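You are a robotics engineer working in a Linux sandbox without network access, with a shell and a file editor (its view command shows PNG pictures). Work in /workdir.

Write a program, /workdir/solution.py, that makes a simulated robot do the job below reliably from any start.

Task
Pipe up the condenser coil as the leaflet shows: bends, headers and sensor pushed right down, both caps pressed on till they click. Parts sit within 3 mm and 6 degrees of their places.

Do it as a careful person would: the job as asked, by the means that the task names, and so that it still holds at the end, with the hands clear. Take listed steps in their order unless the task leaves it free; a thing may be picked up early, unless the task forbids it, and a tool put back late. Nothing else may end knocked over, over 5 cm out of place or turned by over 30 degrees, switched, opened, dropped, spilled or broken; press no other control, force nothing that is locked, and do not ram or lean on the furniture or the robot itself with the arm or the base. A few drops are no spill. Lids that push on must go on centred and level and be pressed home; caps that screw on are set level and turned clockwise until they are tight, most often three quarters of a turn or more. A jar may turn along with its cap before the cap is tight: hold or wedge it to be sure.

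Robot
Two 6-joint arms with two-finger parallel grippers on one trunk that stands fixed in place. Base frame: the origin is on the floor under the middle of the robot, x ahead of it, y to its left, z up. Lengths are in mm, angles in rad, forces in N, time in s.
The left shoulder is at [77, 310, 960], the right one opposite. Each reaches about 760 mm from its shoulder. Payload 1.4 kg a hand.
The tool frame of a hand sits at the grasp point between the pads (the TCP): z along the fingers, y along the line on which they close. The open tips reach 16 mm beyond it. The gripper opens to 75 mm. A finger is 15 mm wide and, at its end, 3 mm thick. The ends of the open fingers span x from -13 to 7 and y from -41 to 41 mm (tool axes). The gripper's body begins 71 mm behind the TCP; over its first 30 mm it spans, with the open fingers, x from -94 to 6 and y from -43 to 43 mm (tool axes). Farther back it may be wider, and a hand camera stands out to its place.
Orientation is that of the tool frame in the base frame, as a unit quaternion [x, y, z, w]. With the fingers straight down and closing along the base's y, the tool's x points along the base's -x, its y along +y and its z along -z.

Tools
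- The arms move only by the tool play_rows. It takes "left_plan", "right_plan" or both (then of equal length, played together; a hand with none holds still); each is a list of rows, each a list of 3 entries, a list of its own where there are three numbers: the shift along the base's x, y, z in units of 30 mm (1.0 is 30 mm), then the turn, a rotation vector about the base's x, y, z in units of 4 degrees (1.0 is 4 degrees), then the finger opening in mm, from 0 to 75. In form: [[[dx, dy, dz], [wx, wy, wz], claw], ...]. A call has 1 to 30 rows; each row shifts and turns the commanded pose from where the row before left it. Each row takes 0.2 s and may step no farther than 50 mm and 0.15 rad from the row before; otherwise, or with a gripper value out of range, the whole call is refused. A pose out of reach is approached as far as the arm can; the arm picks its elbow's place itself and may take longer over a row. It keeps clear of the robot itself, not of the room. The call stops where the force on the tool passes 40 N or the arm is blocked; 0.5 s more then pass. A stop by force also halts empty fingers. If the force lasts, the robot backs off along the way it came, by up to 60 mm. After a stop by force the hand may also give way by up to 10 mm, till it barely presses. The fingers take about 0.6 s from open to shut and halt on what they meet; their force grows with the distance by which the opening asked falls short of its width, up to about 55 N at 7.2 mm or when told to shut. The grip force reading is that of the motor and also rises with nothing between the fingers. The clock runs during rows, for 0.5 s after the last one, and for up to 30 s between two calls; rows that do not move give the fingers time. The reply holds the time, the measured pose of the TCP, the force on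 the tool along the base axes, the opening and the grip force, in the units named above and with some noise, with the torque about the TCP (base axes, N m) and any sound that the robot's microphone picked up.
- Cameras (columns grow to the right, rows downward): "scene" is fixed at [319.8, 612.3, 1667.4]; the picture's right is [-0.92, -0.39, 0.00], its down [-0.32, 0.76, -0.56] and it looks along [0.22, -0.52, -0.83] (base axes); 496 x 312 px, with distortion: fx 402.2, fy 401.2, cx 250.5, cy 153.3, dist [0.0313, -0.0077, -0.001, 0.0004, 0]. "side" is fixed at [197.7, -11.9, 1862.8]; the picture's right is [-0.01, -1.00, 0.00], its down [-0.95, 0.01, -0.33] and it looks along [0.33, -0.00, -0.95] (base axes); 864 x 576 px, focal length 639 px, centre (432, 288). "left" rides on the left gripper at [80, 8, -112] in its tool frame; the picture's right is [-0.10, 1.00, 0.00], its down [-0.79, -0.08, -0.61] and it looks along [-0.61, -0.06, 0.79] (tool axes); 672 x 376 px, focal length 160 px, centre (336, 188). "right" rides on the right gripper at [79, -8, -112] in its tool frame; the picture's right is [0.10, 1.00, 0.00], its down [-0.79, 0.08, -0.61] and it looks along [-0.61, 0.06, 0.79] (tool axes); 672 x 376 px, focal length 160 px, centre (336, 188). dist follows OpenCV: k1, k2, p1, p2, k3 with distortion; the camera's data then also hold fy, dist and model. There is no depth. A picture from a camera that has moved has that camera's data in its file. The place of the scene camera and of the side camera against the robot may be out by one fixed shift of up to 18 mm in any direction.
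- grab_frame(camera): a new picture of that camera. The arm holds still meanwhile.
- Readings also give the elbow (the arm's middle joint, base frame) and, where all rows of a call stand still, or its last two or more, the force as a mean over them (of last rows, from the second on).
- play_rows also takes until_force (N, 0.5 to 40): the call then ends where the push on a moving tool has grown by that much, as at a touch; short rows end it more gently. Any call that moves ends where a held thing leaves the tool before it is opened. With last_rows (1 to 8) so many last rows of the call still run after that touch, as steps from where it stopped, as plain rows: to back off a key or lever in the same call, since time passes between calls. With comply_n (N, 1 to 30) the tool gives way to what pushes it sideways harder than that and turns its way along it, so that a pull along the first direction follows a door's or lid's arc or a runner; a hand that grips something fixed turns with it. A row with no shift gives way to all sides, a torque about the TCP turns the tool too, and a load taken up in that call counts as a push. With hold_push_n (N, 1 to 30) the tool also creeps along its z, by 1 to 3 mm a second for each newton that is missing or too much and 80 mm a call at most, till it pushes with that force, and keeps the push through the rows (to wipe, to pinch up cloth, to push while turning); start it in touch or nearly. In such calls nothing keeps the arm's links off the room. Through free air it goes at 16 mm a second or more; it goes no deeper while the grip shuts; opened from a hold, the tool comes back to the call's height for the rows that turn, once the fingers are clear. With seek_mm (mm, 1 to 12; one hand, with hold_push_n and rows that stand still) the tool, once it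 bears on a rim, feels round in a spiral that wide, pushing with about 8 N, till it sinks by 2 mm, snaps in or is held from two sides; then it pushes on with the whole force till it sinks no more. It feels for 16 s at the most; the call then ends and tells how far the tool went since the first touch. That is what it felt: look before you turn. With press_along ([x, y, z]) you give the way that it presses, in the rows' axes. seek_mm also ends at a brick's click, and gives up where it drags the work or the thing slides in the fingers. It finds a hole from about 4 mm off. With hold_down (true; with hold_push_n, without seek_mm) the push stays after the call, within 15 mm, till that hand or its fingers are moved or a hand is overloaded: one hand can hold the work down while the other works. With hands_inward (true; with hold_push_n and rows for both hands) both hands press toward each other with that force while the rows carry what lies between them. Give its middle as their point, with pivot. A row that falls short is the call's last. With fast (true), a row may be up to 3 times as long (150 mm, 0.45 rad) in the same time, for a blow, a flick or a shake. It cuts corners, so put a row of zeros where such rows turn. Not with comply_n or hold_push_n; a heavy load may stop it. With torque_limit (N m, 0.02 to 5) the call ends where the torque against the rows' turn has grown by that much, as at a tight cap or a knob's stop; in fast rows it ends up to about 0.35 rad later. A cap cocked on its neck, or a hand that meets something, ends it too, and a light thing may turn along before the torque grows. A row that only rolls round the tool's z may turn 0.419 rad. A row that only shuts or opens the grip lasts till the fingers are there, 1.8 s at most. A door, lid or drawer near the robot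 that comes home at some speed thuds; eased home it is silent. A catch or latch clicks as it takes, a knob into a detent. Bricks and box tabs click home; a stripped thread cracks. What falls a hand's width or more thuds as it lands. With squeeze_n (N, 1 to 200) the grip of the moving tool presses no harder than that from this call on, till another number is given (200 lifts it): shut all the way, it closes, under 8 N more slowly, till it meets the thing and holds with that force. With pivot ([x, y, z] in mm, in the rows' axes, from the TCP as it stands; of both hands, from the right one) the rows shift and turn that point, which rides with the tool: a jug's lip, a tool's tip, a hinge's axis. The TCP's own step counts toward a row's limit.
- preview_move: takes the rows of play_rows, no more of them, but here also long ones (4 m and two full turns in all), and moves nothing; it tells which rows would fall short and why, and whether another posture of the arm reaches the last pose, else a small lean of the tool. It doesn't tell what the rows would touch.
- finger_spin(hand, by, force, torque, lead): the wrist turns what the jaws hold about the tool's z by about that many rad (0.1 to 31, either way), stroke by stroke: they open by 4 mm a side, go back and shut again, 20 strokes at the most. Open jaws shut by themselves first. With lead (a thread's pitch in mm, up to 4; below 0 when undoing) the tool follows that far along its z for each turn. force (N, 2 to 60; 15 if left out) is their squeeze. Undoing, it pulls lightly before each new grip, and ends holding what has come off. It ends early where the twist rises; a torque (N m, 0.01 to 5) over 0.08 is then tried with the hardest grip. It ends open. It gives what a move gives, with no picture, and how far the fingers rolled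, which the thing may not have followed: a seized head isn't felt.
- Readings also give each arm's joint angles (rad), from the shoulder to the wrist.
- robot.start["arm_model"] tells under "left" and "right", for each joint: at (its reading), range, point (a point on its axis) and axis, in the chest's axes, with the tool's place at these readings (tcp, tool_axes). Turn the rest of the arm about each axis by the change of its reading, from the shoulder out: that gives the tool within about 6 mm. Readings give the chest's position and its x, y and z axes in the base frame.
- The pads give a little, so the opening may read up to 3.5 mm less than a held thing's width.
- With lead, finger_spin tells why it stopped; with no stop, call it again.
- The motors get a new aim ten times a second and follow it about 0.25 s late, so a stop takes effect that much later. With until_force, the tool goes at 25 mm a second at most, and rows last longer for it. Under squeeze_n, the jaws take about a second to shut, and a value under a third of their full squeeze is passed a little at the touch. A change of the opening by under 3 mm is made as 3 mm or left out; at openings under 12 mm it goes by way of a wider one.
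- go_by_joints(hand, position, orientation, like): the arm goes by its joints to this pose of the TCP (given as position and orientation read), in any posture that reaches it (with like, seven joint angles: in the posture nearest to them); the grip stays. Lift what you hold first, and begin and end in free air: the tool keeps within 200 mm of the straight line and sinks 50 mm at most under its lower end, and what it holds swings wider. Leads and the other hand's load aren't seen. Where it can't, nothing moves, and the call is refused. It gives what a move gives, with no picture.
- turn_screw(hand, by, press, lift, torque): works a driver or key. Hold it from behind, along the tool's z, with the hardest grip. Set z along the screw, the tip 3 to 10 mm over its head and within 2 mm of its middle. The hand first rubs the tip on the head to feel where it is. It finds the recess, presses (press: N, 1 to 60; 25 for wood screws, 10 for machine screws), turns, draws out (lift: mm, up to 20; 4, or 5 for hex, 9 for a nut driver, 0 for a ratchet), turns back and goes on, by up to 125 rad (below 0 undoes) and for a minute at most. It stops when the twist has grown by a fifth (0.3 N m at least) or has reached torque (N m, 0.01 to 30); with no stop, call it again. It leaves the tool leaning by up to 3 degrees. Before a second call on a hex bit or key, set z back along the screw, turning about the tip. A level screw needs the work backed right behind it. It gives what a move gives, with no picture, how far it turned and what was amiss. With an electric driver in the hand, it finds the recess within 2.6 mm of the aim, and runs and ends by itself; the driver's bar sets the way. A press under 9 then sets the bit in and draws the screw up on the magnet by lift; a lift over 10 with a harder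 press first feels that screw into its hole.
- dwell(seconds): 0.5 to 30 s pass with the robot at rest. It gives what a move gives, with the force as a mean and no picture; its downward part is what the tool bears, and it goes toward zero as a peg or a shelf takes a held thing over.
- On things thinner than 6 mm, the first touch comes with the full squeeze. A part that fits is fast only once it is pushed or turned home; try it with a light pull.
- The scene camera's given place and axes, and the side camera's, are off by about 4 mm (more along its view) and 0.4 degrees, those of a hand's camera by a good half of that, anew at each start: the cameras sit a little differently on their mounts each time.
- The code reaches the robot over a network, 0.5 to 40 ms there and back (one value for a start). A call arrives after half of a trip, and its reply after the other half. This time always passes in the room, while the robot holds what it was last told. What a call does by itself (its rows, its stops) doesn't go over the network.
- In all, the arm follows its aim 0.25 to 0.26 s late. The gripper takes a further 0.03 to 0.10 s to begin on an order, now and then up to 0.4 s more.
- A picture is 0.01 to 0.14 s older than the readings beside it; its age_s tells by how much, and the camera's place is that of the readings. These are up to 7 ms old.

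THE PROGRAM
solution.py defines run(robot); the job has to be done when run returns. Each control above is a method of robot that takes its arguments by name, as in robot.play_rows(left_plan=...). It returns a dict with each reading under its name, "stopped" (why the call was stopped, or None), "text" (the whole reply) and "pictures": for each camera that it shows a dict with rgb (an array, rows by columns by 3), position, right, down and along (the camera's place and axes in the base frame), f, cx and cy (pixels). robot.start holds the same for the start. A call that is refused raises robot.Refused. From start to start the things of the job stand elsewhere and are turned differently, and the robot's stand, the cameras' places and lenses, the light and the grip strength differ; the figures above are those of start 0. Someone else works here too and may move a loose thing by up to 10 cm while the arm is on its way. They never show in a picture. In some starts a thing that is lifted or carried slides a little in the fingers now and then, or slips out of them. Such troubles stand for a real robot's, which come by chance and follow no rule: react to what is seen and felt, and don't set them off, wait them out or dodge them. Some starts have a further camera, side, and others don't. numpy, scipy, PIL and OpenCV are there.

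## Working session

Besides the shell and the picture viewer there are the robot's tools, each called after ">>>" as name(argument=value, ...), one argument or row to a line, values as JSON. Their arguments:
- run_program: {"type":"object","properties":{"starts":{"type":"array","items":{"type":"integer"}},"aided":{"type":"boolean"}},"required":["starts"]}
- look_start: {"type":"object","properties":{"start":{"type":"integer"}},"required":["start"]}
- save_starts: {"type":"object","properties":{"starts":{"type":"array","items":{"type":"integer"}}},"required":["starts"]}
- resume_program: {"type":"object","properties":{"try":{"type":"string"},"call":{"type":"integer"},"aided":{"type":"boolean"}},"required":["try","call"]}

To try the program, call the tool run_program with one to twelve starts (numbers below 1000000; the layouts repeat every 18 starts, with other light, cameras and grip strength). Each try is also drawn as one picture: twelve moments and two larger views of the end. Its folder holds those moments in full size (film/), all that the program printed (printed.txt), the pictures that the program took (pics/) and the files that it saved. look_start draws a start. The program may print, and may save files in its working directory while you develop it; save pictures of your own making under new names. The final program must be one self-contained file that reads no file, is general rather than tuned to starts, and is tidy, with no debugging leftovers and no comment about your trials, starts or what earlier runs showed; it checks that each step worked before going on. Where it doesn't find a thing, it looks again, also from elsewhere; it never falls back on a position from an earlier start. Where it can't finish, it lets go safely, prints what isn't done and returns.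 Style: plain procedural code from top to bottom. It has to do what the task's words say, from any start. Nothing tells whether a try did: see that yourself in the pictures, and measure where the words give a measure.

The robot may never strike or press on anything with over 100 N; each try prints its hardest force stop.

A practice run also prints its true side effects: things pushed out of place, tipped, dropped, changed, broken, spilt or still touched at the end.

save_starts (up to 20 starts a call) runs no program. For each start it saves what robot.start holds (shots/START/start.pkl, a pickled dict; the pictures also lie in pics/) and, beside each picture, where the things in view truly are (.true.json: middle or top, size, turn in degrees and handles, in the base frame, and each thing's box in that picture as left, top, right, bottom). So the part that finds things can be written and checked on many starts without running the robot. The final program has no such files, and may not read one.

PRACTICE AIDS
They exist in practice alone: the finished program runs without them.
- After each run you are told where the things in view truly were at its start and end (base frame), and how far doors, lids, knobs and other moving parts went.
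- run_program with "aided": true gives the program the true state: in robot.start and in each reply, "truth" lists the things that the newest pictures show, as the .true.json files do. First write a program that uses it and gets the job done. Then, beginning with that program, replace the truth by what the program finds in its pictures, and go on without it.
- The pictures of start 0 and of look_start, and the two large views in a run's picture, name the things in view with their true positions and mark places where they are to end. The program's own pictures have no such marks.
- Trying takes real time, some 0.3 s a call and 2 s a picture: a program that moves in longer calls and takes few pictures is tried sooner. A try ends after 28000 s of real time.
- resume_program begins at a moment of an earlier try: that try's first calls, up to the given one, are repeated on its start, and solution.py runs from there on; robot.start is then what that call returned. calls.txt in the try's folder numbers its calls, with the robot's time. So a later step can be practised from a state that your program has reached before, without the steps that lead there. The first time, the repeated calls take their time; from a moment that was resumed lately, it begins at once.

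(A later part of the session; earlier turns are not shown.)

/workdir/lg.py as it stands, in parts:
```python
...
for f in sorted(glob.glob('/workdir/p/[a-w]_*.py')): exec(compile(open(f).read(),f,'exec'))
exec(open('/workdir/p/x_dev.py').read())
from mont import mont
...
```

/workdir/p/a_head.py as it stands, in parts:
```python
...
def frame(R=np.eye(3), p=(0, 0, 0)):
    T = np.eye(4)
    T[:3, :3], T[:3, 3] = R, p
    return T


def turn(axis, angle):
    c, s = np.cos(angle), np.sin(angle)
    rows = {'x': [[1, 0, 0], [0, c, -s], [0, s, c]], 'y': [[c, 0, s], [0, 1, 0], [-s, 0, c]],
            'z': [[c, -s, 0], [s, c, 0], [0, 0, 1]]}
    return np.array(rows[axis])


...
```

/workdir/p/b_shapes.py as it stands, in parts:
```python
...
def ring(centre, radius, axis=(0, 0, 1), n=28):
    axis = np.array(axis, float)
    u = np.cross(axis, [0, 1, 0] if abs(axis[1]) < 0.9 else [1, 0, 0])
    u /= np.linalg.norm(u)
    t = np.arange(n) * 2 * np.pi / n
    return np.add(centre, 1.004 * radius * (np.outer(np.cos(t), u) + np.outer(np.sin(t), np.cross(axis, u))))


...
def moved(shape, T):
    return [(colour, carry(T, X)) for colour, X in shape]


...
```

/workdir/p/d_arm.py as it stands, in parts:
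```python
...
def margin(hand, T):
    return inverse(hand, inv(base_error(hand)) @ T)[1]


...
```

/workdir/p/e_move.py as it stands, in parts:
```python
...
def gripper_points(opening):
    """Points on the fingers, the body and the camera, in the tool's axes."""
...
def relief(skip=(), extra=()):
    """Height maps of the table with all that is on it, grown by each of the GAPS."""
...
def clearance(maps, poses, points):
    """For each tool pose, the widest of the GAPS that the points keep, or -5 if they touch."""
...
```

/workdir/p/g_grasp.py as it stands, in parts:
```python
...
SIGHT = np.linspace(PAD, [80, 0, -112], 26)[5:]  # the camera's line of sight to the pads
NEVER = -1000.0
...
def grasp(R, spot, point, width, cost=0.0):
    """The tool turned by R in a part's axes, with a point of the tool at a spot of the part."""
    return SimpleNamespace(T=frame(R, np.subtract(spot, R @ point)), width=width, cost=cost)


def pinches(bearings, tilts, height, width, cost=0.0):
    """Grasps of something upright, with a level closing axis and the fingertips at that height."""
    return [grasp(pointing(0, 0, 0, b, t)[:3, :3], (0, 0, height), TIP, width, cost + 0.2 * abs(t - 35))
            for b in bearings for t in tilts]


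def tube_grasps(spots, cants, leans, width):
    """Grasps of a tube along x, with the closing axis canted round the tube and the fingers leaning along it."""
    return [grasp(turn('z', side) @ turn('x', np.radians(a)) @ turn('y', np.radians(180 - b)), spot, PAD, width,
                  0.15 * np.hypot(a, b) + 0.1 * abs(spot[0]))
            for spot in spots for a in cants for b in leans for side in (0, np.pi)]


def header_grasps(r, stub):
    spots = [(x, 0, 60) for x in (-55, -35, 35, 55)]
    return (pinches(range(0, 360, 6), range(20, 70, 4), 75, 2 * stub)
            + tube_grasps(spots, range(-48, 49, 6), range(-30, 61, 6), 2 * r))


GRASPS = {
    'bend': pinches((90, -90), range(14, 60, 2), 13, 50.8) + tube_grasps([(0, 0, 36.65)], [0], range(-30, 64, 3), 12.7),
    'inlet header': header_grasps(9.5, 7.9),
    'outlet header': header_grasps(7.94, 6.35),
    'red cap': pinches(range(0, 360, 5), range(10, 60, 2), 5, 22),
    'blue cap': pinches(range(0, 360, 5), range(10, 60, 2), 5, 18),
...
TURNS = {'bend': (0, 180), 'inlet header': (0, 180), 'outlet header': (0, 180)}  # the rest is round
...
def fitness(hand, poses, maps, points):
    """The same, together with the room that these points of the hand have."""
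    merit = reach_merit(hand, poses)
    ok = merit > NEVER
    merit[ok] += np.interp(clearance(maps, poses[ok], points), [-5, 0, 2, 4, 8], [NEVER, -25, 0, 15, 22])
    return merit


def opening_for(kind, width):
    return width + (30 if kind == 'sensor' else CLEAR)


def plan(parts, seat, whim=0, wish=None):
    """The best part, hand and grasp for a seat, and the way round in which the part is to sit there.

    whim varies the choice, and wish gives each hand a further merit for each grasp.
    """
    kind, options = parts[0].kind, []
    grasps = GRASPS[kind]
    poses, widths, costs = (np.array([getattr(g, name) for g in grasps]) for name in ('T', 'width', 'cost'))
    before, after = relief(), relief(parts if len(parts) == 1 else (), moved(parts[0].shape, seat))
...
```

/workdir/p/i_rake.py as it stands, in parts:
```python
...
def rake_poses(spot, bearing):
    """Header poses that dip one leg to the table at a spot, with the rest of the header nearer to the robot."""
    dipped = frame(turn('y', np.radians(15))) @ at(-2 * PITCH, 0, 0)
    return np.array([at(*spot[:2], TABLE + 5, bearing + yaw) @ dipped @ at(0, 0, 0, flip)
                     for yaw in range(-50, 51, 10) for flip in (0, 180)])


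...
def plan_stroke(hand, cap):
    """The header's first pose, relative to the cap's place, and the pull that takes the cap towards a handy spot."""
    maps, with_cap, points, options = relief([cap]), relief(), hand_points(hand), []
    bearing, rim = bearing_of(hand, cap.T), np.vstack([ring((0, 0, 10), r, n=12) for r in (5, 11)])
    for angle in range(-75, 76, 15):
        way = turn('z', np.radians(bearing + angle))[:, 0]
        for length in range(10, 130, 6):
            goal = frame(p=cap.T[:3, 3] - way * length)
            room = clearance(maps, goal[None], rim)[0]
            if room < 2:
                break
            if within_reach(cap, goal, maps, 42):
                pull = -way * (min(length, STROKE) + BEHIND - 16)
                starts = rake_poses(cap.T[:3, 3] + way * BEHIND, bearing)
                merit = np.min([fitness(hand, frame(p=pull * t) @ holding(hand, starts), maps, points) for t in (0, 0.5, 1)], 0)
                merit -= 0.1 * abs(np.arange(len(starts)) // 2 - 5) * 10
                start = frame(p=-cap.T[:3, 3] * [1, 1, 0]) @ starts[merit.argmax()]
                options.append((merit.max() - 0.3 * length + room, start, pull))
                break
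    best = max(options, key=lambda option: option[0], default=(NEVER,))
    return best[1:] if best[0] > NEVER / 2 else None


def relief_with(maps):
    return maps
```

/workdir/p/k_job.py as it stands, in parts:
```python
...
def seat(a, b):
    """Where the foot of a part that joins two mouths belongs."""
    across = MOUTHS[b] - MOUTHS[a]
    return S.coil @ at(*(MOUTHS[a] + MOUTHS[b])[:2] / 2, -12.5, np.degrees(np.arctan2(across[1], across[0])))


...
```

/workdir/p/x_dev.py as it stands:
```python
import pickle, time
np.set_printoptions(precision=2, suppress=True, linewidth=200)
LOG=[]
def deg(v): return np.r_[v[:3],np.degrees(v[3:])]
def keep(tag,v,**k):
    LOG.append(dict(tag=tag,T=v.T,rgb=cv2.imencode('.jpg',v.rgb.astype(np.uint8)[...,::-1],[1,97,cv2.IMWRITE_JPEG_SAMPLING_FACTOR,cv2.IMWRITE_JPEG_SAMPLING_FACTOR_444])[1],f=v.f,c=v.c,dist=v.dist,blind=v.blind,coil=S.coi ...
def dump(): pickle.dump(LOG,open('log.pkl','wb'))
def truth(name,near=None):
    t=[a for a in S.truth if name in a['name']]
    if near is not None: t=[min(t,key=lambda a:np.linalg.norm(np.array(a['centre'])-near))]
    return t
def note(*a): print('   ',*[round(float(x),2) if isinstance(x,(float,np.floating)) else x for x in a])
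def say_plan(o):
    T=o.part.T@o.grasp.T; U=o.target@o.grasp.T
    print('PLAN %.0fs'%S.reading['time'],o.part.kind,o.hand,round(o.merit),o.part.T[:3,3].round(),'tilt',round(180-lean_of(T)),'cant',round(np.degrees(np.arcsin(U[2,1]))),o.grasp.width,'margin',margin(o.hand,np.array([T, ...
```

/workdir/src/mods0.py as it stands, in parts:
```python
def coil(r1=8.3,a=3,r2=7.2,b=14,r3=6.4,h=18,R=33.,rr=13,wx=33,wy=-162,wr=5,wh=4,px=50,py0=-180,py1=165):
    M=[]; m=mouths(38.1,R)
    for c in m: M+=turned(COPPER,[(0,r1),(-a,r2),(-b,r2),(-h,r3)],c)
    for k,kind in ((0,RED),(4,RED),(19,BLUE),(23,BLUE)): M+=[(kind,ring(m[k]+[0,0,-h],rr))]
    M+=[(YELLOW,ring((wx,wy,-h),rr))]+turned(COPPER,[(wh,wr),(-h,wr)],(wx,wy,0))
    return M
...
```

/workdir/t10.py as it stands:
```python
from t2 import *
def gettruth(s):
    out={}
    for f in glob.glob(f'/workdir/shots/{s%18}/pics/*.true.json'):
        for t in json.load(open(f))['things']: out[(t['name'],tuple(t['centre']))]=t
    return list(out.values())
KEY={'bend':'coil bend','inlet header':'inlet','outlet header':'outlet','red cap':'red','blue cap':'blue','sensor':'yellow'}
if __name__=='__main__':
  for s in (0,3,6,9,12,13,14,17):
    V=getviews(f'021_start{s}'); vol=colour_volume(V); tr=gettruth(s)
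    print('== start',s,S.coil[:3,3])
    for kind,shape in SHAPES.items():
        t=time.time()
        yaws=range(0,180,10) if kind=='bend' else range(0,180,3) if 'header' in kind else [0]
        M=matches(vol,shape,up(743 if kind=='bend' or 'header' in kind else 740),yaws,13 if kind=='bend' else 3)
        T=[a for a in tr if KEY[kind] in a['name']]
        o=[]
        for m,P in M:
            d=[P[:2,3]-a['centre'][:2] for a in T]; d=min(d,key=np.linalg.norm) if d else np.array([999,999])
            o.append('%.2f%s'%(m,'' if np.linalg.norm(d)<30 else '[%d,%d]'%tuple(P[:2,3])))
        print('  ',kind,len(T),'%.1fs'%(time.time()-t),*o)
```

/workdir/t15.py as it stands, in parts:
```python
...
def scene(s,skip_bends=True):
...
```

```bash
cd /workdir; python3 - <<'EOF'
s=open('p/g_grasp.py').read()
s=s.replace("pinches(range(0, 360, 6), range(20, 70, 4), 75, 2 * stub)","pinches(range(0, 360, 6), range(20, 78, 4), 75, 2 * stub)")
s=s.replace("tube_grasps(spots, range(-48, 49, 6), range(-30, 61, 6), 2 * r)","tube_grasps(spots, [0], range(-30, 61, 6), 2 * r)")
open('p/g_grasp.py','w').write(s)
s=open('p/i_rake.py').read()
s=s.replace('''    dipped = frame(turn('y', np.radians(15))) @ at(-2 * PITCH, 0, 0)
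    return np.array([at(*spot[:2], TABLE + 5, bearing + yaw) @ dipped @ at(0, 0, 0, flip)
                     for yaw in range(-50, 51, 10) for flip in (0, 180)])''','''    return np.array([at(*spot[:2], TABLE + 5.5, bearing + yaw) @ frame(turn('y', np.radians(dip))) @ at(-2 * PITCH, 0, 0, flip)
                     for yaw in range(-50, 51, 10) for dip in (8, 14) for flip in (0, 180)])''')
s=s.replace("// 2 - 5) * 10","// 4 - 5) * 10")
s=s[:s.index("def relief_with")]
open('p/i_rake.py','w').write(s)
s=open('p/x_dev.py').read()
s=s.replace("'margin',margin(o.hand,np.array([T,U])).round())","'margin',margin(o.hand,np.array([T,U])).round(),'gap',clearance(relief(),np.array([T,U]),gripper_points(opening_for(o.part.kind,o.grasp.width))))")
open('p/x_dev.py','w').write(s)
EOF
python3 t15.py | grep -v "^     [0-9]"; cat > t17.py <<'EOF'
from t15 import *
for s in map(int,sys.argv[1:]):
    jobs=scene(s,False)
    B=[p.T[:2,3] for p in S.parts if p.kind=='bend' and p.T[2,3]>743]
    (x,y),(a,b),yaw=cv2.minAreaRect(np.array(B,np.float32)); 
    if a<b: a,yaw=b,yaw+90
    S.fixtures+=moved(box(SLATE,(-a/2-21,-34,TABLE),(a/2+21,34,BLOCK)),at(x,y,0,yaw))
    print('==',s,S.coil[:2,3])
    for j in jobs:
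        parts=[p for p in S.parts if p.kind==j.kind and not p.done]; t=time.time()
        o=plan(parts,j.seat)
        if not o: print('NO PLAN',j.kind); parts[0].T=j.seat; parts[0].done=True; continue
        T=o.part.T@o.grasp.T; U=o.target@o.grasp.T
        m=margin(o.hand,np.array([T,U])); g=clearance(relief(),np.array([T,U]),gripper_points(opening_for(o.part.kind,o.grasp.width)))
        if m.min()<15 or g.min()<4 or (clearance(relief(),T[None],SIGHT)<0).any(): print('sight',clearance(relief(),T[None],SIGHT),end=' '); say_plan(o)
        o.part.T=j.seat; o.part.done=True
EOF
(python3 t17.py 0 1 2 3 4 5 6 7 8 > /tmp/a.txt &  python3 t17.py 9 10 11 12 13 14 15 16 17 > /tmp/b.txt; wait; cat /tmp/a.txt /tmp/b.txt | sed 's/PLAN 0s//; s/cant 0//')
```

```text
0 blue cap [ 776. -257.] PLAN 0s outlet header right 162 [ 655. -204.  745.] tilt 60 cant 0 12.7 margin [53. 37.] gap [ 6. 12.]
     yaw 13 pull [-31.31 -10.44] margin [22.58 16.84] gap [4.] cam [-136.44   60.75   72.32]
     yaw 3 pull [-30.31   6.49] margin [34.71 28.62] gap [4.] cam [-136.44   60.75   72.32]
3 blue cap [ 765. -412.] PLAN 0s outlet header right 162 [ 683. -265.  745.] tilt 60 cant 0 12.7 margin [56. 55.] gap [ 6. 12.]
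     yaw 11 pull [-25.64  20.78] margin [27.18 21.58] gap [4.] cam [-120.83   87.79   72.32]
     yaw 2 pull [-14.97  11.71] margin [37.04 31.1 ] gap [4.] cam [-120.83   87.79   72.32]
4 blue cap [ 757. -277.] PLAN 0s outlet header right 162 [ 656. -160.  745.] tilt 60 cant 0 12.7 margin [38. 43.] gap [ 6. 12.]
     yaw 2 pull [-27.34  14.61] margin [25.21 19.17] gap [4.] cam [-129.34   74.68   72.32]
5 red cap [782. 357.] PLAN 0s inlet header left 154 [611. 305. 745.] tilt 64 cant 0 15.8 margin [37. 38.] gap [ 4. 12.]
     yaw -15 pull [-29.79  14.2 ] margin [29.58 24.83] gap [4.] cam [-120.38  -87.46   61.9 ]
     yaw -5 pull [-28.21  12.86] margin [37.33 32.24] gap [4.] cam [-120.38  -87.46   61.9 ]
5 blue cap [ 770. -311.] PLAN 0s outlet header right 162 [ 614. -259.  745.] tilt 60 cant 0 12.7 margin [38. 70.] gap [ 6. 12.]
     yaw 29 pull [-33.     0.51] margin [23.54 18.2 ] gap [4.] cam [-99.94 110.99  72.32]
     yaw 19 pull [-25.     0.39] margin [36.33 30.57] gap [4.] cam [-99.94 110.99  72.32]
6 red cap NO PLAN
7 red cap [780. 398.] PLAN 0s inlet header left 154 [599. 346. 745.] tilt 64 cant 0 15.8 margin [35. 41.] gap [ 4. 12.]
     yaw -2 pull [-30.43 -12.76] margin [22.64 17.79] gap [4.] cam [-128.86  -74.4    61.9 ]
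     yaw 7 pull [-32.7    4.45] margin [27.28 22.05] gap [4.] cam [-128.86  -74.4    61.9 ]
7 blue cap [ 741. -276.] PLAN 0s outlet header right 136 [ 742. -208.  745.] tilt 64 cant 0 12.7 margin [40. 36.] gap [ 6. 12.]
     yaw 2 pull [-13.25  21.2 ] margin [66.77 70.24] gap [4.] cam [-145.55   30.94   61.9 ]
12 blue cap [ 787. -323.] PLAN 0s outlet header right 161 [ 637. -224.  745.] tilt 64 cant 0 12.7 margin [39. 60.] gap [ 6. 12.]
     yaw 18 pull [-32.98   1.04] margin [24.   19.32] gap [4.] cam [-120.38   87.46   61.9 ]
     yaw 8 pull [-32.98   1.04] margin [35.97 30.93] gap [4.] cam [-120.38   87.46   61.9 ]
14 red cap [797. 432.] PLAN 0s inlet header left 153 [678. 357. 745.] tilt 72 cant 0 15.8 margin [28. 32.] gap [ 4. 12.]
     yaw 50 pull [-32.88   2.79] margin [23.57 21.45] gap [4.] cam [-85.54 117.74  41.32]
     yaw 31 pull [-32.43  -6.1 ] margin [23.52 20.87] gap [4.] cam [-85.54 117.74  41.32]
     yaw 21 pull [-24.57  -4.62] margin [22.02 18.82] gap [4.] cam [-85.54 117.74  41.32]
14 blue cap [ 786. -268.] PLAN 0s outlet header right 161 [ 679. -170.  745.] tilt 64 cant 0 12.7 margin [38. 47.] gap [ 6. 12.]
     yaw 13 pull [-32.22   7.13] margin [22.52 17.67] gap [4.] cam [-128.86   74.4    61.9 ]
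     yaw 3 pull [-29.41  14.97] margin [32.64 27.41] gap [4.] cam [-128.86   74.4    61.9 ]
== 0 [652.  55.]
sight [12.]  bend left 101 [491. 237. 740.] tilt 46  50.8 margin [31. 27.] gap [6. 2.]
sight [12.]  bend right 73 [ 455. -174.  745.] tilt 56  50.8 margin [33. 11.] gap [2. 4.]
sight [12.]  bend left 89 [496. 159. 745.] tilt 40  50.8 margin [29. 26.] gap [2. 4.]
sight [12.]  bend right 72 [ 460. -132.  745.] tilt 50  50.8 margin [40. 27.] gap [2. 2.]
sight [12.]  bend left 75 [491. 118. 745.] tilt 34  50.8 margin [38. 36.] gap [2. 2.]
sight [12.]  bend right 88 [465. -91. 745.] tilt 46  50.8 margin [46. 29.] gap [2. 4.]
sight [2.]  bend right 83 [481.  34. 745.] tilt 60  12.7 margin [42. 10.] gap [4. 6.]
NO PLAN blue cap
sight [12.]  sensor right 102 [ 515. -306.  740.] tilt 58  16 margin [31. 29.] gap [12.  2.]
== 1 [586.   1.]
sight [12.]  bend left 75 [464. 195. 745.] tilt 36  50.8 margin [32. 25.] gap [2. 2.]
sight [12.]  bend left 90 [462. 153. 745.] tilt 34  50.8 margin [40. 37.] gap [2. 4.]
sight [2.]  bend right 84 [460.  69. 745.] tilt 60  12.7 margin [43. 11.] gap [4. 6.]
sight [12.]  bend right 90 [ 454. -141.  745.] tilt 34  50.8 margin [47. 54.] gap [2. 4.]
== 2 [667.   7.]
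sight [12.]  bend left 71 [467. 172. 745.] tilt 54  50.8 margin [34. 27.] gap [2. 2.]
sight [-5.]  bend right 68 [ 482. -122.  745.] tilt 56  50.8 margin [32. 21.] gap [2. 4.]
sight [12.]  bend left 87 [469. 130. 745.] tilt 48  50.8 margin [41. 26.] gap [2. 4.]
sight [12.]  bend right 69 [ 486. -206.  745.] tilt 46  50.8 margin [23. 21.] gap [2. 2.]
sight [12.]  bend left 74 [471.  88. 745.] tilt 40  50.8 margin [51. 31.] gap [2. 2.]
sight [12.]  bend right 89 [ 484. -164.  745.] tilt 42  50.8 margin [33. 25.] gap [2. 4.]
sight [12.]  red cap left 58 [705. 344. 740.] tilt 54  22 margin [38. 13.] gap [0. 8.]
sight [12.]  sensor right 96 [ 540. -254.  740.] tilt 58  16 margin [36. 16.] gap [12.  2.]
== 3 [664. -14.]
sight [-5.]  bend right 56 [ 497. -164.  745.] tilt 54  50.8 margin [26. 25.] gap [2. 2.]
sight [12.]  bend left 72 [482.  87. 745.] tilt 50  50.8 margin [41. 27.] gap [2. 2.]
sight [-5.]  bend right 73 [487.   4. 745.] tilt 46  50.8 margin [46. 32.] gap [2. 4.]
sight [12.]  bend left 89 [485.  46. 745.] tilt 40  50.8 margin [52. 25.] gap [2. 4.]
sight [2.]  bend right 74 [ 495. -122.  745.] tilt 40  50.8 margin [40. 29.] gap [2. 2.]
sight [-5.]  bend right -16 [ 502. -248.  745.] tilt 48  50.8 margin [4. 8.] gap [2. 0.]
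NO PLAN red cap
NO PLAN blue cap
sight [12.]  sensor right 98 [ 486. -394.  740.] tilt 58  16 margin [37. 18.] gap [12.  2.]
== 4 [643.  97.]
sight [12.]  bend left 70 [501. 285. 745.] tilt 42  50.8 margin [16. 29.] gap [2. 2.]
sight [12.]  bend left 80 [501. 243. 745.] tilt 56  50.8 margin [13. 28.] gap [2. 4.]
sight [12.]  bend left 90 [501. 201. 745.] tilt 36  50.8 margin [33. 30.] gap [2. 4.]
sight [12.]  bend right 100 [ 503. -181.  740.] tilt 54  50.8 margin [45. 26.] gap [6. 2.]
sight [12.]  bend left 75 [501. 159. 745.] tilt 34  50.8 margin [40. 56.] gap [2. 2.]
sight [12.]  bend left 89 [501. 117. 745.] tilt 42  50.8 margin [44. 31.] gap [2. 4.]
sight [12.]  inlet header left 87 [740. 392. 745.] tilt 76  15.8 margin [ 8. 24.] gap [4. 8.]
sight [12.]  blue cap right 104 [ 757. -277.  740.] tilt 52  18 margin [ 8. 30.] gap [4. 8.]
sight [12.]  sensor right 102 [ 535. -276.  740.] tilt 58  16 margin [48. 32.] gap [12.  2.]
== 5 [646.  16.]
sight [-5.]  bend left 72 [473. 179. 745.] tilt 48  50.8 margin [34. 27.] gap [2. 4.]
sight [12.]  bend right 71 [ 487. -156.  745.] tilt 54  50.8 margin [30. 28.] gap [2. 2.]
sight [12.]  bend left 67 [471. 221. 745.] tilt 40  50.8 margin [30. 17.] gap [2. 2.]
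sight [12.]  bend right 88 [ 485. -114.  745.] tilt 44  50.8 margin [42. 27.] gap [2. 4.]
sight [12.]  bend left 90 [475. 137. 745.] tilt 34  50.8 margin [47. 28.] gap [2. 4.]
sight [12.]  bend right 74 [484. -72. 745.] tilt 40  50.8 margin [50. 31.] gap [2. 2.]
NO PLAN bend
NO PLAN red cap
NO PLAN blue cap
sight [12.]  sensor right 102 [ 456. -242.  740.] tilt 58  16 margin [30. 37.] gap [12.  2.]
== 6 [664.   1.]
sight [12.]  bend left 100 [ 397. -116.  740.] tilt 54  50.8 margin [60. 28.] gap [6. 2.]
sight [12.]  bend right 86 [493. -96. 745.] tilt 56  50.8 margin [33. 26.] gap [2. 4.]
sight [12.]  bend left 87 [485. 240. 745.] tilt 48  50.8 margin [21. 27.] gap [2. 4.]
sight [12.]  bend right 73 [492. -54. 745.] tilt 46  50.8 margin [44. 26.] gap [2. 2.]
sight [12.]  bend left 74 [486. 198. 745.] tilt 40  50.8 margin [33. 31.] gap [2. 2.]
sight [12.]  bend right 89 [491. -12. 745.] tilt 42  50.8 margin [50. 31.] gap [2. 4.]
NO PLAN inlet header
sight [12.]  red cap left 54 [754. 376. 740.] tilt 54  22 margin [16. 13.] gap [0. 8.]
sight [12.]  sensor right 98 [ 475. -292.  740.] tilt 58  16 margin [39. 19.] gap [12.  2.]
== 7 [631.  58.]
sight [12.]  bend left 89 [483. 156. 745.] tilt 42  50.8 margin [45. 30.] gap [2. 4.]
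sight [12.]  bend left 65 [487. 114. 745.] tilt 56  50.8 margin [34. 17.] gap [2. 2.]
sight [12.]  bend left 75 [490.  72. 745.] tilt 36  50.8 margin [56. 29.] gap [2. 2.]
sight [12.]  bend right 86 [ 514. -221.  745.] tilt 46  50.8 margin [17. 28.] gap [2. 4.]
sight [12.]  bend left 90 [494.  30. 745.] tilt 34  50.8 margin [59. 55.] gap [2. 4.]
sight [12.]  bend left 73 [497. -12. 745.] tilt 44  50.8 margin [52. 27.] gap [2. 2.]
sight [-5.]  bend right 24 [ 507. -137.  745.] tilt 48  50.8 margin [32. 15.] gap [2. 0.]
NO PLAN red cap
sight [12.]  sensor right 104 [ 555. -335.  740.] tilt 52  16 margin [37. 30.] gap [12.  2.]
== 8 [655.  49.]
sight [12.]  bend left 72 [500. 173. 745.] tilt 48  50.8 margin [26. 30.] gap [2. 2.]
sight [12.]  bend right 75 [ 475. -204.  745.] tilt 56  50.8 margin [28. 11.] gap [2. 4.]
sight [12.]  bend left 89 [497. 131. 745.] tilt 42  50.8 margin [37. 29.] gap [2. 4.]
sight [12.]  bend right 72 [ 478. -163.  745.] tilt 50  50.8 margin [39. 27.] gap [2. 2.]
sight [12.]  bend left 75 [494.  89. 745.] tilt 34  50.8 margin [46. 32.] gap [2. 2.]
sight [12.]  bend right 88 [ 481. -121.  745.] tilt 46  50.8 margin [44. 30.] gap [2. 4.]
sight [2.]  bend right 85 [489.   5. 745.] tilt 60  12.7 margin [47. 11.] gap [4. 6.]
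sight [12.]  sensor right 102 [ 567. -277.  740.] tilt 58  16 margin [33. 27.] gap [12.  2.]
== 9 [655.  97.]
sight [0.]  bend left 73 [483. 233. 745.] tilt 44  50.8 margin [20. 26.] gap [2. 2.]
sight [-5.]  bend left 66 [482. 191. 745.] tilt 56  50.8 margin [21. 18.] gap [2. 4.]
sight [12.]  bend left 71 [480. 149. 745.] tilt 54  50.8 margin [32. 29.] gap [2. 2.]
sight [12.]  bend left 75 [479. 107. 745.] tilt 34  50.8 margin [46. 45.] gap [2. 2.]
sight [12.]  bend left 88 [477.  65. 745.] tilt 44  50.8 margin [46. 29.] gap [2. 4.]
sight [12.]  sensor right 100 [ 562. -215.  740.] tilt 58  16 margin [54. 21.] gap [12.  2.]
== 10 [655. -17.]
sight [12.]  bend left 69 [506. 180. 745.] tilt 52  50.8 margin [34. 21.] gap [2. 2.]
sight [12.]  bend right 87 [ 525. -197.  745.] tilt 52  50.8 margin [21. 27.] gap [2. 4.]
sight [12.]  bend left 87 [508. 138. 745.] tilt 48  50.8 margin [41. 26.] gap [2. 4.]
sight [12.]  bend right 73 [ 523. -156.  745.] tilt 42  50.8 margin [33. 25.] gap [2. 2.]
sight [12.]  bend left 74 [510.  96. 745.] tilt 40  50.8 margin [50. 32.] gap [2. 2.]
sight [12.]  bend right 89 [ 521. -114.  745.] tilt 38  50.8 margin [41. 30.] gap [2. 4.]
sight [12.]  red cap left 65 [516. 331. 740.] tilt 54  22 margin [38. 15.] gap [0. 8.]
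sight [12.]  sensor right 102 [ 458. -277.  740.] tilt 58  16 margin [21. 27.] gap [12.  2.]
== 11 [655.  79.]
sight [-5.]  bend left 58 [493. 181. 745.] tilt 46  50.8 margin [22. 30.] gap [2. 2.]
NO PLAN bend
sight [0.]  bend left 89 [488. 140. 745.] tilt 40  50.8 margin [32. 31.] gap [2. 4.]
sight [-5.]  bend right 56 [466. -27. 745.] tilt 54  50.8 margin [42. 26.] gap [2. 2.]
sight [12.]  bend left 75 [483.  98. 745.] tilt 34  50.8 margin [41. 41.] gap [2. 2.]
sight [12.]  bend left 75 [504. 265. 745.] tilt 46  50.8 margin [ 7. 27.] gap [2. 4.]
sight [2.]  bend left 83 [477.  56. 745.] tilt 60  12.7 margin [47. 11.] gap [4. 6.]
sight [12.]  sensor right 102 [ 666. -325.  740.] tilt 58  16 margin [47. 23.] gap [12.  2.]
== 12 [601.  46.]
sight [12.]  bend right 101 [ 475. -248.  740.] tilt 48  50.8 margin [44. 29.] gap [6. 2.]
sight [12.]  bend left 75 [475. 197. 745.] tilt 34  50.8 margin [35. 43.] gap [2. 2.]
sight [12.]  bend right 89 [475. -97. 745.] tilt 38  50.8 margin [49. 27.] gap [2. 4.]
sight [12.]  bend right 75 [475. -55. 745.] tilt 34  50.8 margin [56. 28.] gap [2. 2.]
NO PLAN blue cap
== 13 [637. -50.]
sight [12.]  bend left 86 [493. 142. 745.] tilt 54  50.8 margin [30. 29.] gap [2. 4.]
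sight [12.]  bend right 83 [ 565. -234.  740.] tilt 46  50.8 margin [68. 33.] gap [2. 2.]
sight [12.]  bend left 72 [490. 100. 745.] tilt 48  50.8 margin [40. 25.] gap [2. 2.]
sight [12.]  bend right 90 [ 467. -193.  745.] tilt 36  50.8 margin [40. 27.] gap [2. 4.]
sight [12.]  bend left 89 [487.  58. 745.] tilt 40  50.8 margin [49. 31.] gap [2. 4.]
sight [12.]  bend right 75 [ 470. -151.  745.] tilt 34  50.8 margin [47. 42.] gap [2. 2.]
sight [2.]  red cap left 90 [577. 352. 740.] tilt 52  22 margin [36. 10.] gap [4. 8.]
sight [12.]  sensor right 103 [ 560. -363.  740.] tilt 52  16 margin [35. 25.] gap [12.  2.]
== 14 [652. 100.]
sight [-5.]  bend left 73 [488. 235. 745.] tilt 44  50.8 margin [20. 30.] gap [2. 4.]
sight [-5.]  bend left 32 [486. 193. 745.] tilt 52  50.8 margin [23.  8.] gap [2. 2.]
sight [6.]  bend left 100 [ 472. -112.  740.] tilt 36  50.8 margin [24. 22.] gap [6. 2.]
sight [12.]  bend right 86 [477. -16. 745.] tilt 56  50.8 margin [38. 24.] gap [2. 4.]
sight [12.]  bend left 90 [484. 151. 745.] tilt 34  50.8 margin [39. 49.] gap [2. 4.]
sight [12.]  bend right 72 [479.  26. 745.] tilt 52  50.8 margin [44. 24.] gap [2. 2.]
NO PLAN bend
NO PLAN red cap
NO PLAN blue cap
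sight [12.]  sensor right 102 [ 477. -313.  740.] tilt 58  16 margin [46. 23.] gap [12.  2.]
== 15 [637.  97.]
sight [-5.]  bend left 59 [523. 290. 745.] tilt 40  50.8 margin [29. 26.] gap [2. 2.]
sight [-5.]  bend left 67 [489. 126. 745.] tilt 52  50.8 margin [21. 19.] gap [2. 4.]
sight [8.]  bend left 90 [480.  85. 745.] tilt 34  50.8 margin [37. 27.] gap [2. 4.]
sight [12.]  bend right 100 [ 478. -153.  740.] tilt 54  50.8 margin [52. 31.] gap [6. 2.]
sight [12.]  bend left 75 [471.  44. 745.] tilt 34  50.8 margin [43. 57.] gap [2. 2.]
sight [12.]  bend left 89 [463.   3. 745.] tilt 40  50.8 margin [48. 28.] gap [2. 4.]
sight [12.]  sensor right 102 [ 635. -380.  740.] tilt 58  16 margin [35. 38.] gap [12.  2.]
== 16 [607. -11.]
sight [12.]  bend left 74 [456. 243. 745.] tilt 42  50.8 margin [22. 27.] gap [2. 2.]
sight [12.]  bend right 89 [ 457. -135.  745.] tilt 42  50.8 margin [43. 28.] gap [2. 4.]
sight [12.]  bend left 89 [456. 201. 745.] tilt 38  50.8 margin [32. 30.] gap [2. 4.]
sight [12.]  bend right 75 [457. -93. 745.] tilt 34  50.8 margin [52. 32.] gap [2. 2.]
sight [12.]  bend right 90 [457. -51. 745.] tilt 34  50.8 margin [57. 52.] gap [2. 4.]
== 17 [607.  31.]
sight [0.]  bend left 103 [488. -82. 740.] tilt 38  50.8 margin [62. 27.] gap [6. 2.]
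sight [12.]  bend right 87 [455. -21. 745.] tilt 46  50.8 margin [47. 24.] gap [2. 4.]
sight [12.]  bend left 85 [454. 315. 745.] tilt 34  50.8 margin [15. 32.] gap [2. 4.]
sight [12.]  bend right 74 [454.  21. 745.] tilt 38  50.8 margin [56. 30.] gap [2. 2.]
sight [12.]  bend right 90 [454.  63. 745.] tilt 34  50.8 margin [59. 31.] gap [2. 4.]
NO PLAN bend
```

```bash
cd /workdir; python3 - <<'EOF'
s=open('p/g_grasp.py').read()
s=s[:s.index('def plan(')]+'''def ways_round(kind, T):
    return [T @ at(0, 0, 0, angle) for angle in TURNS.get(kind, range(0, 360, 15))]


def ratings(hand, kind, places, maps, wanted=True):
    """The fitness of each wanted grasp for a part at each of these places."""
    poses, widths = (np.array([getattr(g, name) for g in GRASPS[kind]]) for name in ('T', 'width'))
    merit = np.full((len(places), len(poses)), NEVER)
    for width in set(widths):
        some, points = wanted & (widths == width), gripper_points(opening_for(kind, width))
        for row, T in zip(merit, places):
            row[some] = fitness(hand, T @ poses[some], maps, points)
    return merit


def plan(parts, targets, least, whim=0, wish=None):
    """The best part, hand, grasp and target, of those with at least that fitness at both ends.

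    whim varies the choice, and wish gives each hand a further merit for each grasp.
    """
    kind, options = parts[0].kind, []
    poses, costs = (np.array([getattr(g, name) for g in GRASPS[kind]]) for name in ('T', 'cost'))
    before, after = relief(), relief(parts if len(parts) == 1 else ())
    for hand in SIDE:
        taking = ratings(hand, kind, [part.T for part in parts], before, wish[hand] > NEVER / 2 if wish else True)
        putting = ratings(hand, kind, targets, after, taking.max(0) >= least)
        merit = np.where((taking >= least) & (putting.max(0) >= least), taking + putting.max(0), NEVER)
        merit += S.random.normal(0, whim, merit.shape) - costs + (wish[hand] if wish else 0)
        for row, part in zip(merit, parts):
            row += 20 * (clearance(before, part.T @ poses, SIGHT) >= 0) + 10 * (part.T[2, 3] < TABLE + 4)
            best = row.argmax()
            options.append(SimpleNamespace(merit=row[best], part=part, hand=hand, grasp=GRASPS[kind][best],
                                           target=targets[putting[:, best].argmax()]))
    best = max(options, key=lambda option: option.merit)
    return best if best.merit > NEVER / 2 else None


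def handy_spots(kind, seat):
    """Free places on the table from which a part is taken well with the grasp that best suits its seat."""
    maps, costs = relief(), np.array([g.cost for g in GRASPS[kind]])
    seating = {hand: ratings(hand, kind, ways_round(kind, seat), maps).max(0) - costs for hand in SIDE}
    hand = max(SIDE, key=lambda side: seating[side].max())
    g = GRASPS[kind][seating[hand].argmax()]
    spots = np.array([at(x, y, TABLE, yaw) for x in range(370, 660, 30) for y in range(-480, 481, 30) for yaw in range(0, 360, 30)])
    outline_of = np.vstack([ring(X.mean(0) * [1, 1, 0] + [0, 0, 13], r, n=8) for _, X in SHAPES[kind] for r in (8, 20)])
    spots = spots[clearance(maps, spots, outline_of) == GAPS[-1]]
    merit = fitness(hand, spots @ g.T, maps, gripper_points(opening_for(kind, g.width)))
    merit += 20 * (clearance(maps, spots @ g.T, SIGHT) >= 0) + S.random.uniform(0, 1, len(spots))
    return [T for spot in spots[np.argsort(-merit)[:30 if kind in TURNS else 6]] for T in ways_round(kind, spot)]


def choose(parts, seat, whim, wish):
    """A plan that leads straight to the seat if there is a good one, or else to a spot where the grip is changed."""
    for least in (20, -30):
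        for direct in (True, False):
            kind = parts[0].kind
            option = plan(parts, ways_round(kind, seat) if direct else handy_spots(kind, seat), least, whim, wish)
            if option:
                option.direct = direct
                return option
    return None


'''
open('p/g_grasp.py','w').write(s)
EOF
python3 - <<'EOF'
s=open('/workdir/t17.py').read()
s=s[:s.index("    for j in jobs:")]+'''    for j in jobs:
      for k in range(3):
        parts=[p for p in S.parts if p.kind==j.kind and not p.done]; t=time.time()
        o=choose(parts,j.seat,0,None)
        if not o: print('NO PLAN',j.kind); parts[0].T=j.seat; parts[0].done=True; break
        T=o.part.T@o.grasp.T; U=o.target@o.grasp.T
        m=margin(o.hand,np.array([T,U])); g=clearance(relief(),np.array([T,U]),gripper_points(opening_for(o.part.kind,o.grasp.width)))
        if k or not o.direct or m.min()<10 or g.min()<2 or (clearance(relief(),T[None],SIGHT)<0).any(): print(k,'%.0fs'%(time.time()-t),'' if o.direct else 'VIA %s'%o.target[:2,3],'sight',clearance(relief(),T[None],SIGHT),end=' '); say_plan(o)
        o.part.T=o.target; o.part.done=o.direct
        if o.direct: break
'''
open('/workdir/t17.py','w').write(s)
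EOF
(python3 t17.py 0 1 2 3 4 5 6 7 8 > /tmp/a.txt &  python3 t17.py 9 10 11 12 13 14 15 16 17 > /tmp/b.txt; wait; cat /tmp/a.txt /tmp/b.txt | sed 's/PLAN 0s//; s/cant 0//')
```

```text
== 0 [652.  55.]
NO PLAN blue cap
== 1 [586.   1.]
== 2 [667.   7.]
0 0s  sight [-5.]  bend right 68 [ 482. -122.  745.] tilt 56  50.8 margin [32. 21.] gap [2. 4.]
0 1s VIA [520. 450.] sight [12.]  red cap left 119 [705. 344. 740.] tilt 42  22 margin [22. 30.] gap [4. 4.]
1 10s VIA [370.   0.] sight [12.]  red cap left 120 [520. 450. 740.] tilt 34  22 margin [21. 31.] gap [4. 4.]
2 8s VIA [400.  90.] sight [12.]  red cap left 120 [370.   0. 740.] tilt 34  22 margin [77. 69.] gap [4. 4.]
== 3 [664. -14.]
0 0s  sight [-5.]  bend right 56 [ 497. -164.  745.] tilt 54  50.8 margin [26. 25.] gap [2. 2.]
0 0s  sight [-5.]  bend right 73 [487.   4. 745.] tilt 46  50.8 margin [46. 32.] gap [2. 4.]
0 0s VIA [400. -60.] sight [12.]  bend right 120 [ 500. -206.  745.] tilt 0  12.7 margin [27. 28.] gap [ 6. 12.]
1 0s  sight [4.]  bend left 119 [400. -60. 740.] tilt 54  12.7 margin [55. 28.] gap [6. 6.]
0 10s VIA [520. 450.] sight [12.]  red cap left 120 [561. 242. 740.] tilt 34  22 margin [27. 74.] gap [4. 4.]
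1 10s VIA [370.  60.] sight [12.]  red cap left 120 [520. 450. 740.] tilt 34  22 margin [61. 66.] gap [4. 4.]
2 10s VIA [460. 270.] sight [12.]  red cap left 120 [370.  60. 740.] tilt 34  22 margin [66. 48.] gap [4. 4.]
NO PLAN blue cap
== 4 [643.  97.]
0 0s  sight [12.]  inlet header left 99 [740. 392. 745.] tilt 76  15.8 margin [ 8. 24.] gap [4. 8.]
0 0s  sight [12.]  blue cap right 113 [ 757. -277.  740.] tilt 52  18 margin [ 8. 30.] gap [4. 8.]
== 5 [646.  16.]
0 0s  sight [-5.]  bend left 72 [473. 179. 745.] tilt 48  50.8 margin [34. 27.] gap [2. 4.]
0 1s VIA [370.   0.] sight [12.]  bend left 117 [476.  95. 745.] tilt 0  12.7 margin [24. 35.] gap [ 4. 12.]
1 0s  sight [6.]  bend right 120 [370.   0. 740.] tilt 45  12.7 margin [54. 34.] gap [6. 6.]
NO PLAN red cap
NO PLAN blue cap
== 6 [664.   1.]
0 1s VIA [610. 450.] sight [12.]  inlet header left 113 [752. 279. 745.] tilt 56  15.8 margin [28. 70.] gap [ 4. 12.]
1 0s  sight [12.]  inlet header left 122 [610. 450. 740.] tilt 60  15.8 margin [31. 26.] gap [ 4. 12.]
0 0s VIA [430. 390.] sight [12.]  red cap left 109 [754. 376. 740.] tilt 52  22 margin [11. 50.] gap [4. 4.]
1 9s VIA [460. 330.] sight [12.]  red cap left 120 [430. 390. 740.] tilt 34  22 margin [75. 76.] gap [4. 4.]
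2 8s VIA [460. 420.] sight [12.]  red cap left 120 [460. 330. 740.] tilt 34  22 margin [76. 77.] gap [4. 4.]
== 7 [631.  58.]
0 0s VIA [400. -60.] sight [12.]  bend right 117 [ 507. -137.  745.] tilt 3  12.7 margin [26. 27.] gap [ 4. 12.]
1 0s  sight [8.]  bend left 121 [400. -60. 740.] tilt 39  12.7 margin [78. 29.] gap [6. 6.]
NO PLAN red cap
== 8 [655.  49.]
== 9 [655.  97.]
0 0s  sight [-5.]  bend left 66 [482. 191. 745.] tilt 56  50.8 margin [21. 18.] gap [2. 4.]
== 10 [655. -17.]
0 7s VIA [460. 450.] sight [12.]  red cap left 120 [516. 331. 740.] tilt 34  22 margin [51. 43.] gap [4. 4.]
1 9s VIA [370. 240.] sight [12.]  red cap left 120 [460. 450. 740.] tilt 34  22 margin [43. 59.] gap [4. 4.]
2 6s VIA [460. 360.] sight [12.]  red cap left 120 [370. 240. 740.] tilt 34  22 margin [59. 65.] gap [4. 4.]
== 11 [655.  79.]
0 0s  sight [-5.]  bend left 58 [493. 181. 745.] tilt 46  50.8 margin [22. 30.] gap [2. 2.]
0 1s VIA [490. 450.] sight [12.]  bend left 117 [509. 306. 745.] tilt 0  12.7 margin [27. 33.] gap [ 4. 12.]
1 0s  sight [12.]  bend left 81 [490. 450. 740.] tilt 56  50.8 margin [45.  9.] gap [2. 4.]
0 0s  sight [-5.]  bend right 56 [466. -27. 745.] tilt 54  50.8 margin [42. 26.] gap [2. 2.]
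0 0s  sight [12.]  bend left 79 [504. 265. 745.] tilt 44  50.8 margin [ 9. 19.] gap [2. 4.]
== 12 [601.  46.]
NO PLAN blue cap
== 13 [637. -50.]
== 14 [652. 100.]
0 0s  sight [12.]  bend left 74 [491. 319. 745.] tilt 40  50.8 margin [ 9. 13.] gap [2. 4.]
0 0s  sight [-5.]  bend left 46 [488. 235. 745.] tilt 56  50.8 margin [11. 22.] gap [2. 2.]
0 0s VIA [400. 150.] sight [12.]  bend left 117 [489. 277. 745.] tilt 0  12.7 margin [32. 47.] gap [ 4. 12.]
1 0s  sight [6.]  bend right 119 [400. 150. 740.] tilt 51  12.7 margin [54. 27.] gap [6. 6.]
NO PLAN red cap
NO PLAN blue cap
== 15 [637.  97.]
0 0s  sight [-5.]  bend left 59 [523. 290. 745.] tilt 40  50.8 margin [29. 26.] gap [2. 2.]
0 0s  sight [-5.]  bend left 67 [489. 126. 745.] tilt 52  50.8 margin [21. 19.] gap [2. 4.]
== 16 [607. -11.]
== 17 [607.  31.]
0 1s VIA [370.   0.] sight [12.]  bend left 120 [454. 105. 745.] tilt 0  12.7 margin [31. 35.] gap [ 6. 12.]
1 0s  sight [8.]  bend right 122 [370.   0. 740.] tilt 36  12.7 margin [59. 29.] gap [6. 6.]
```

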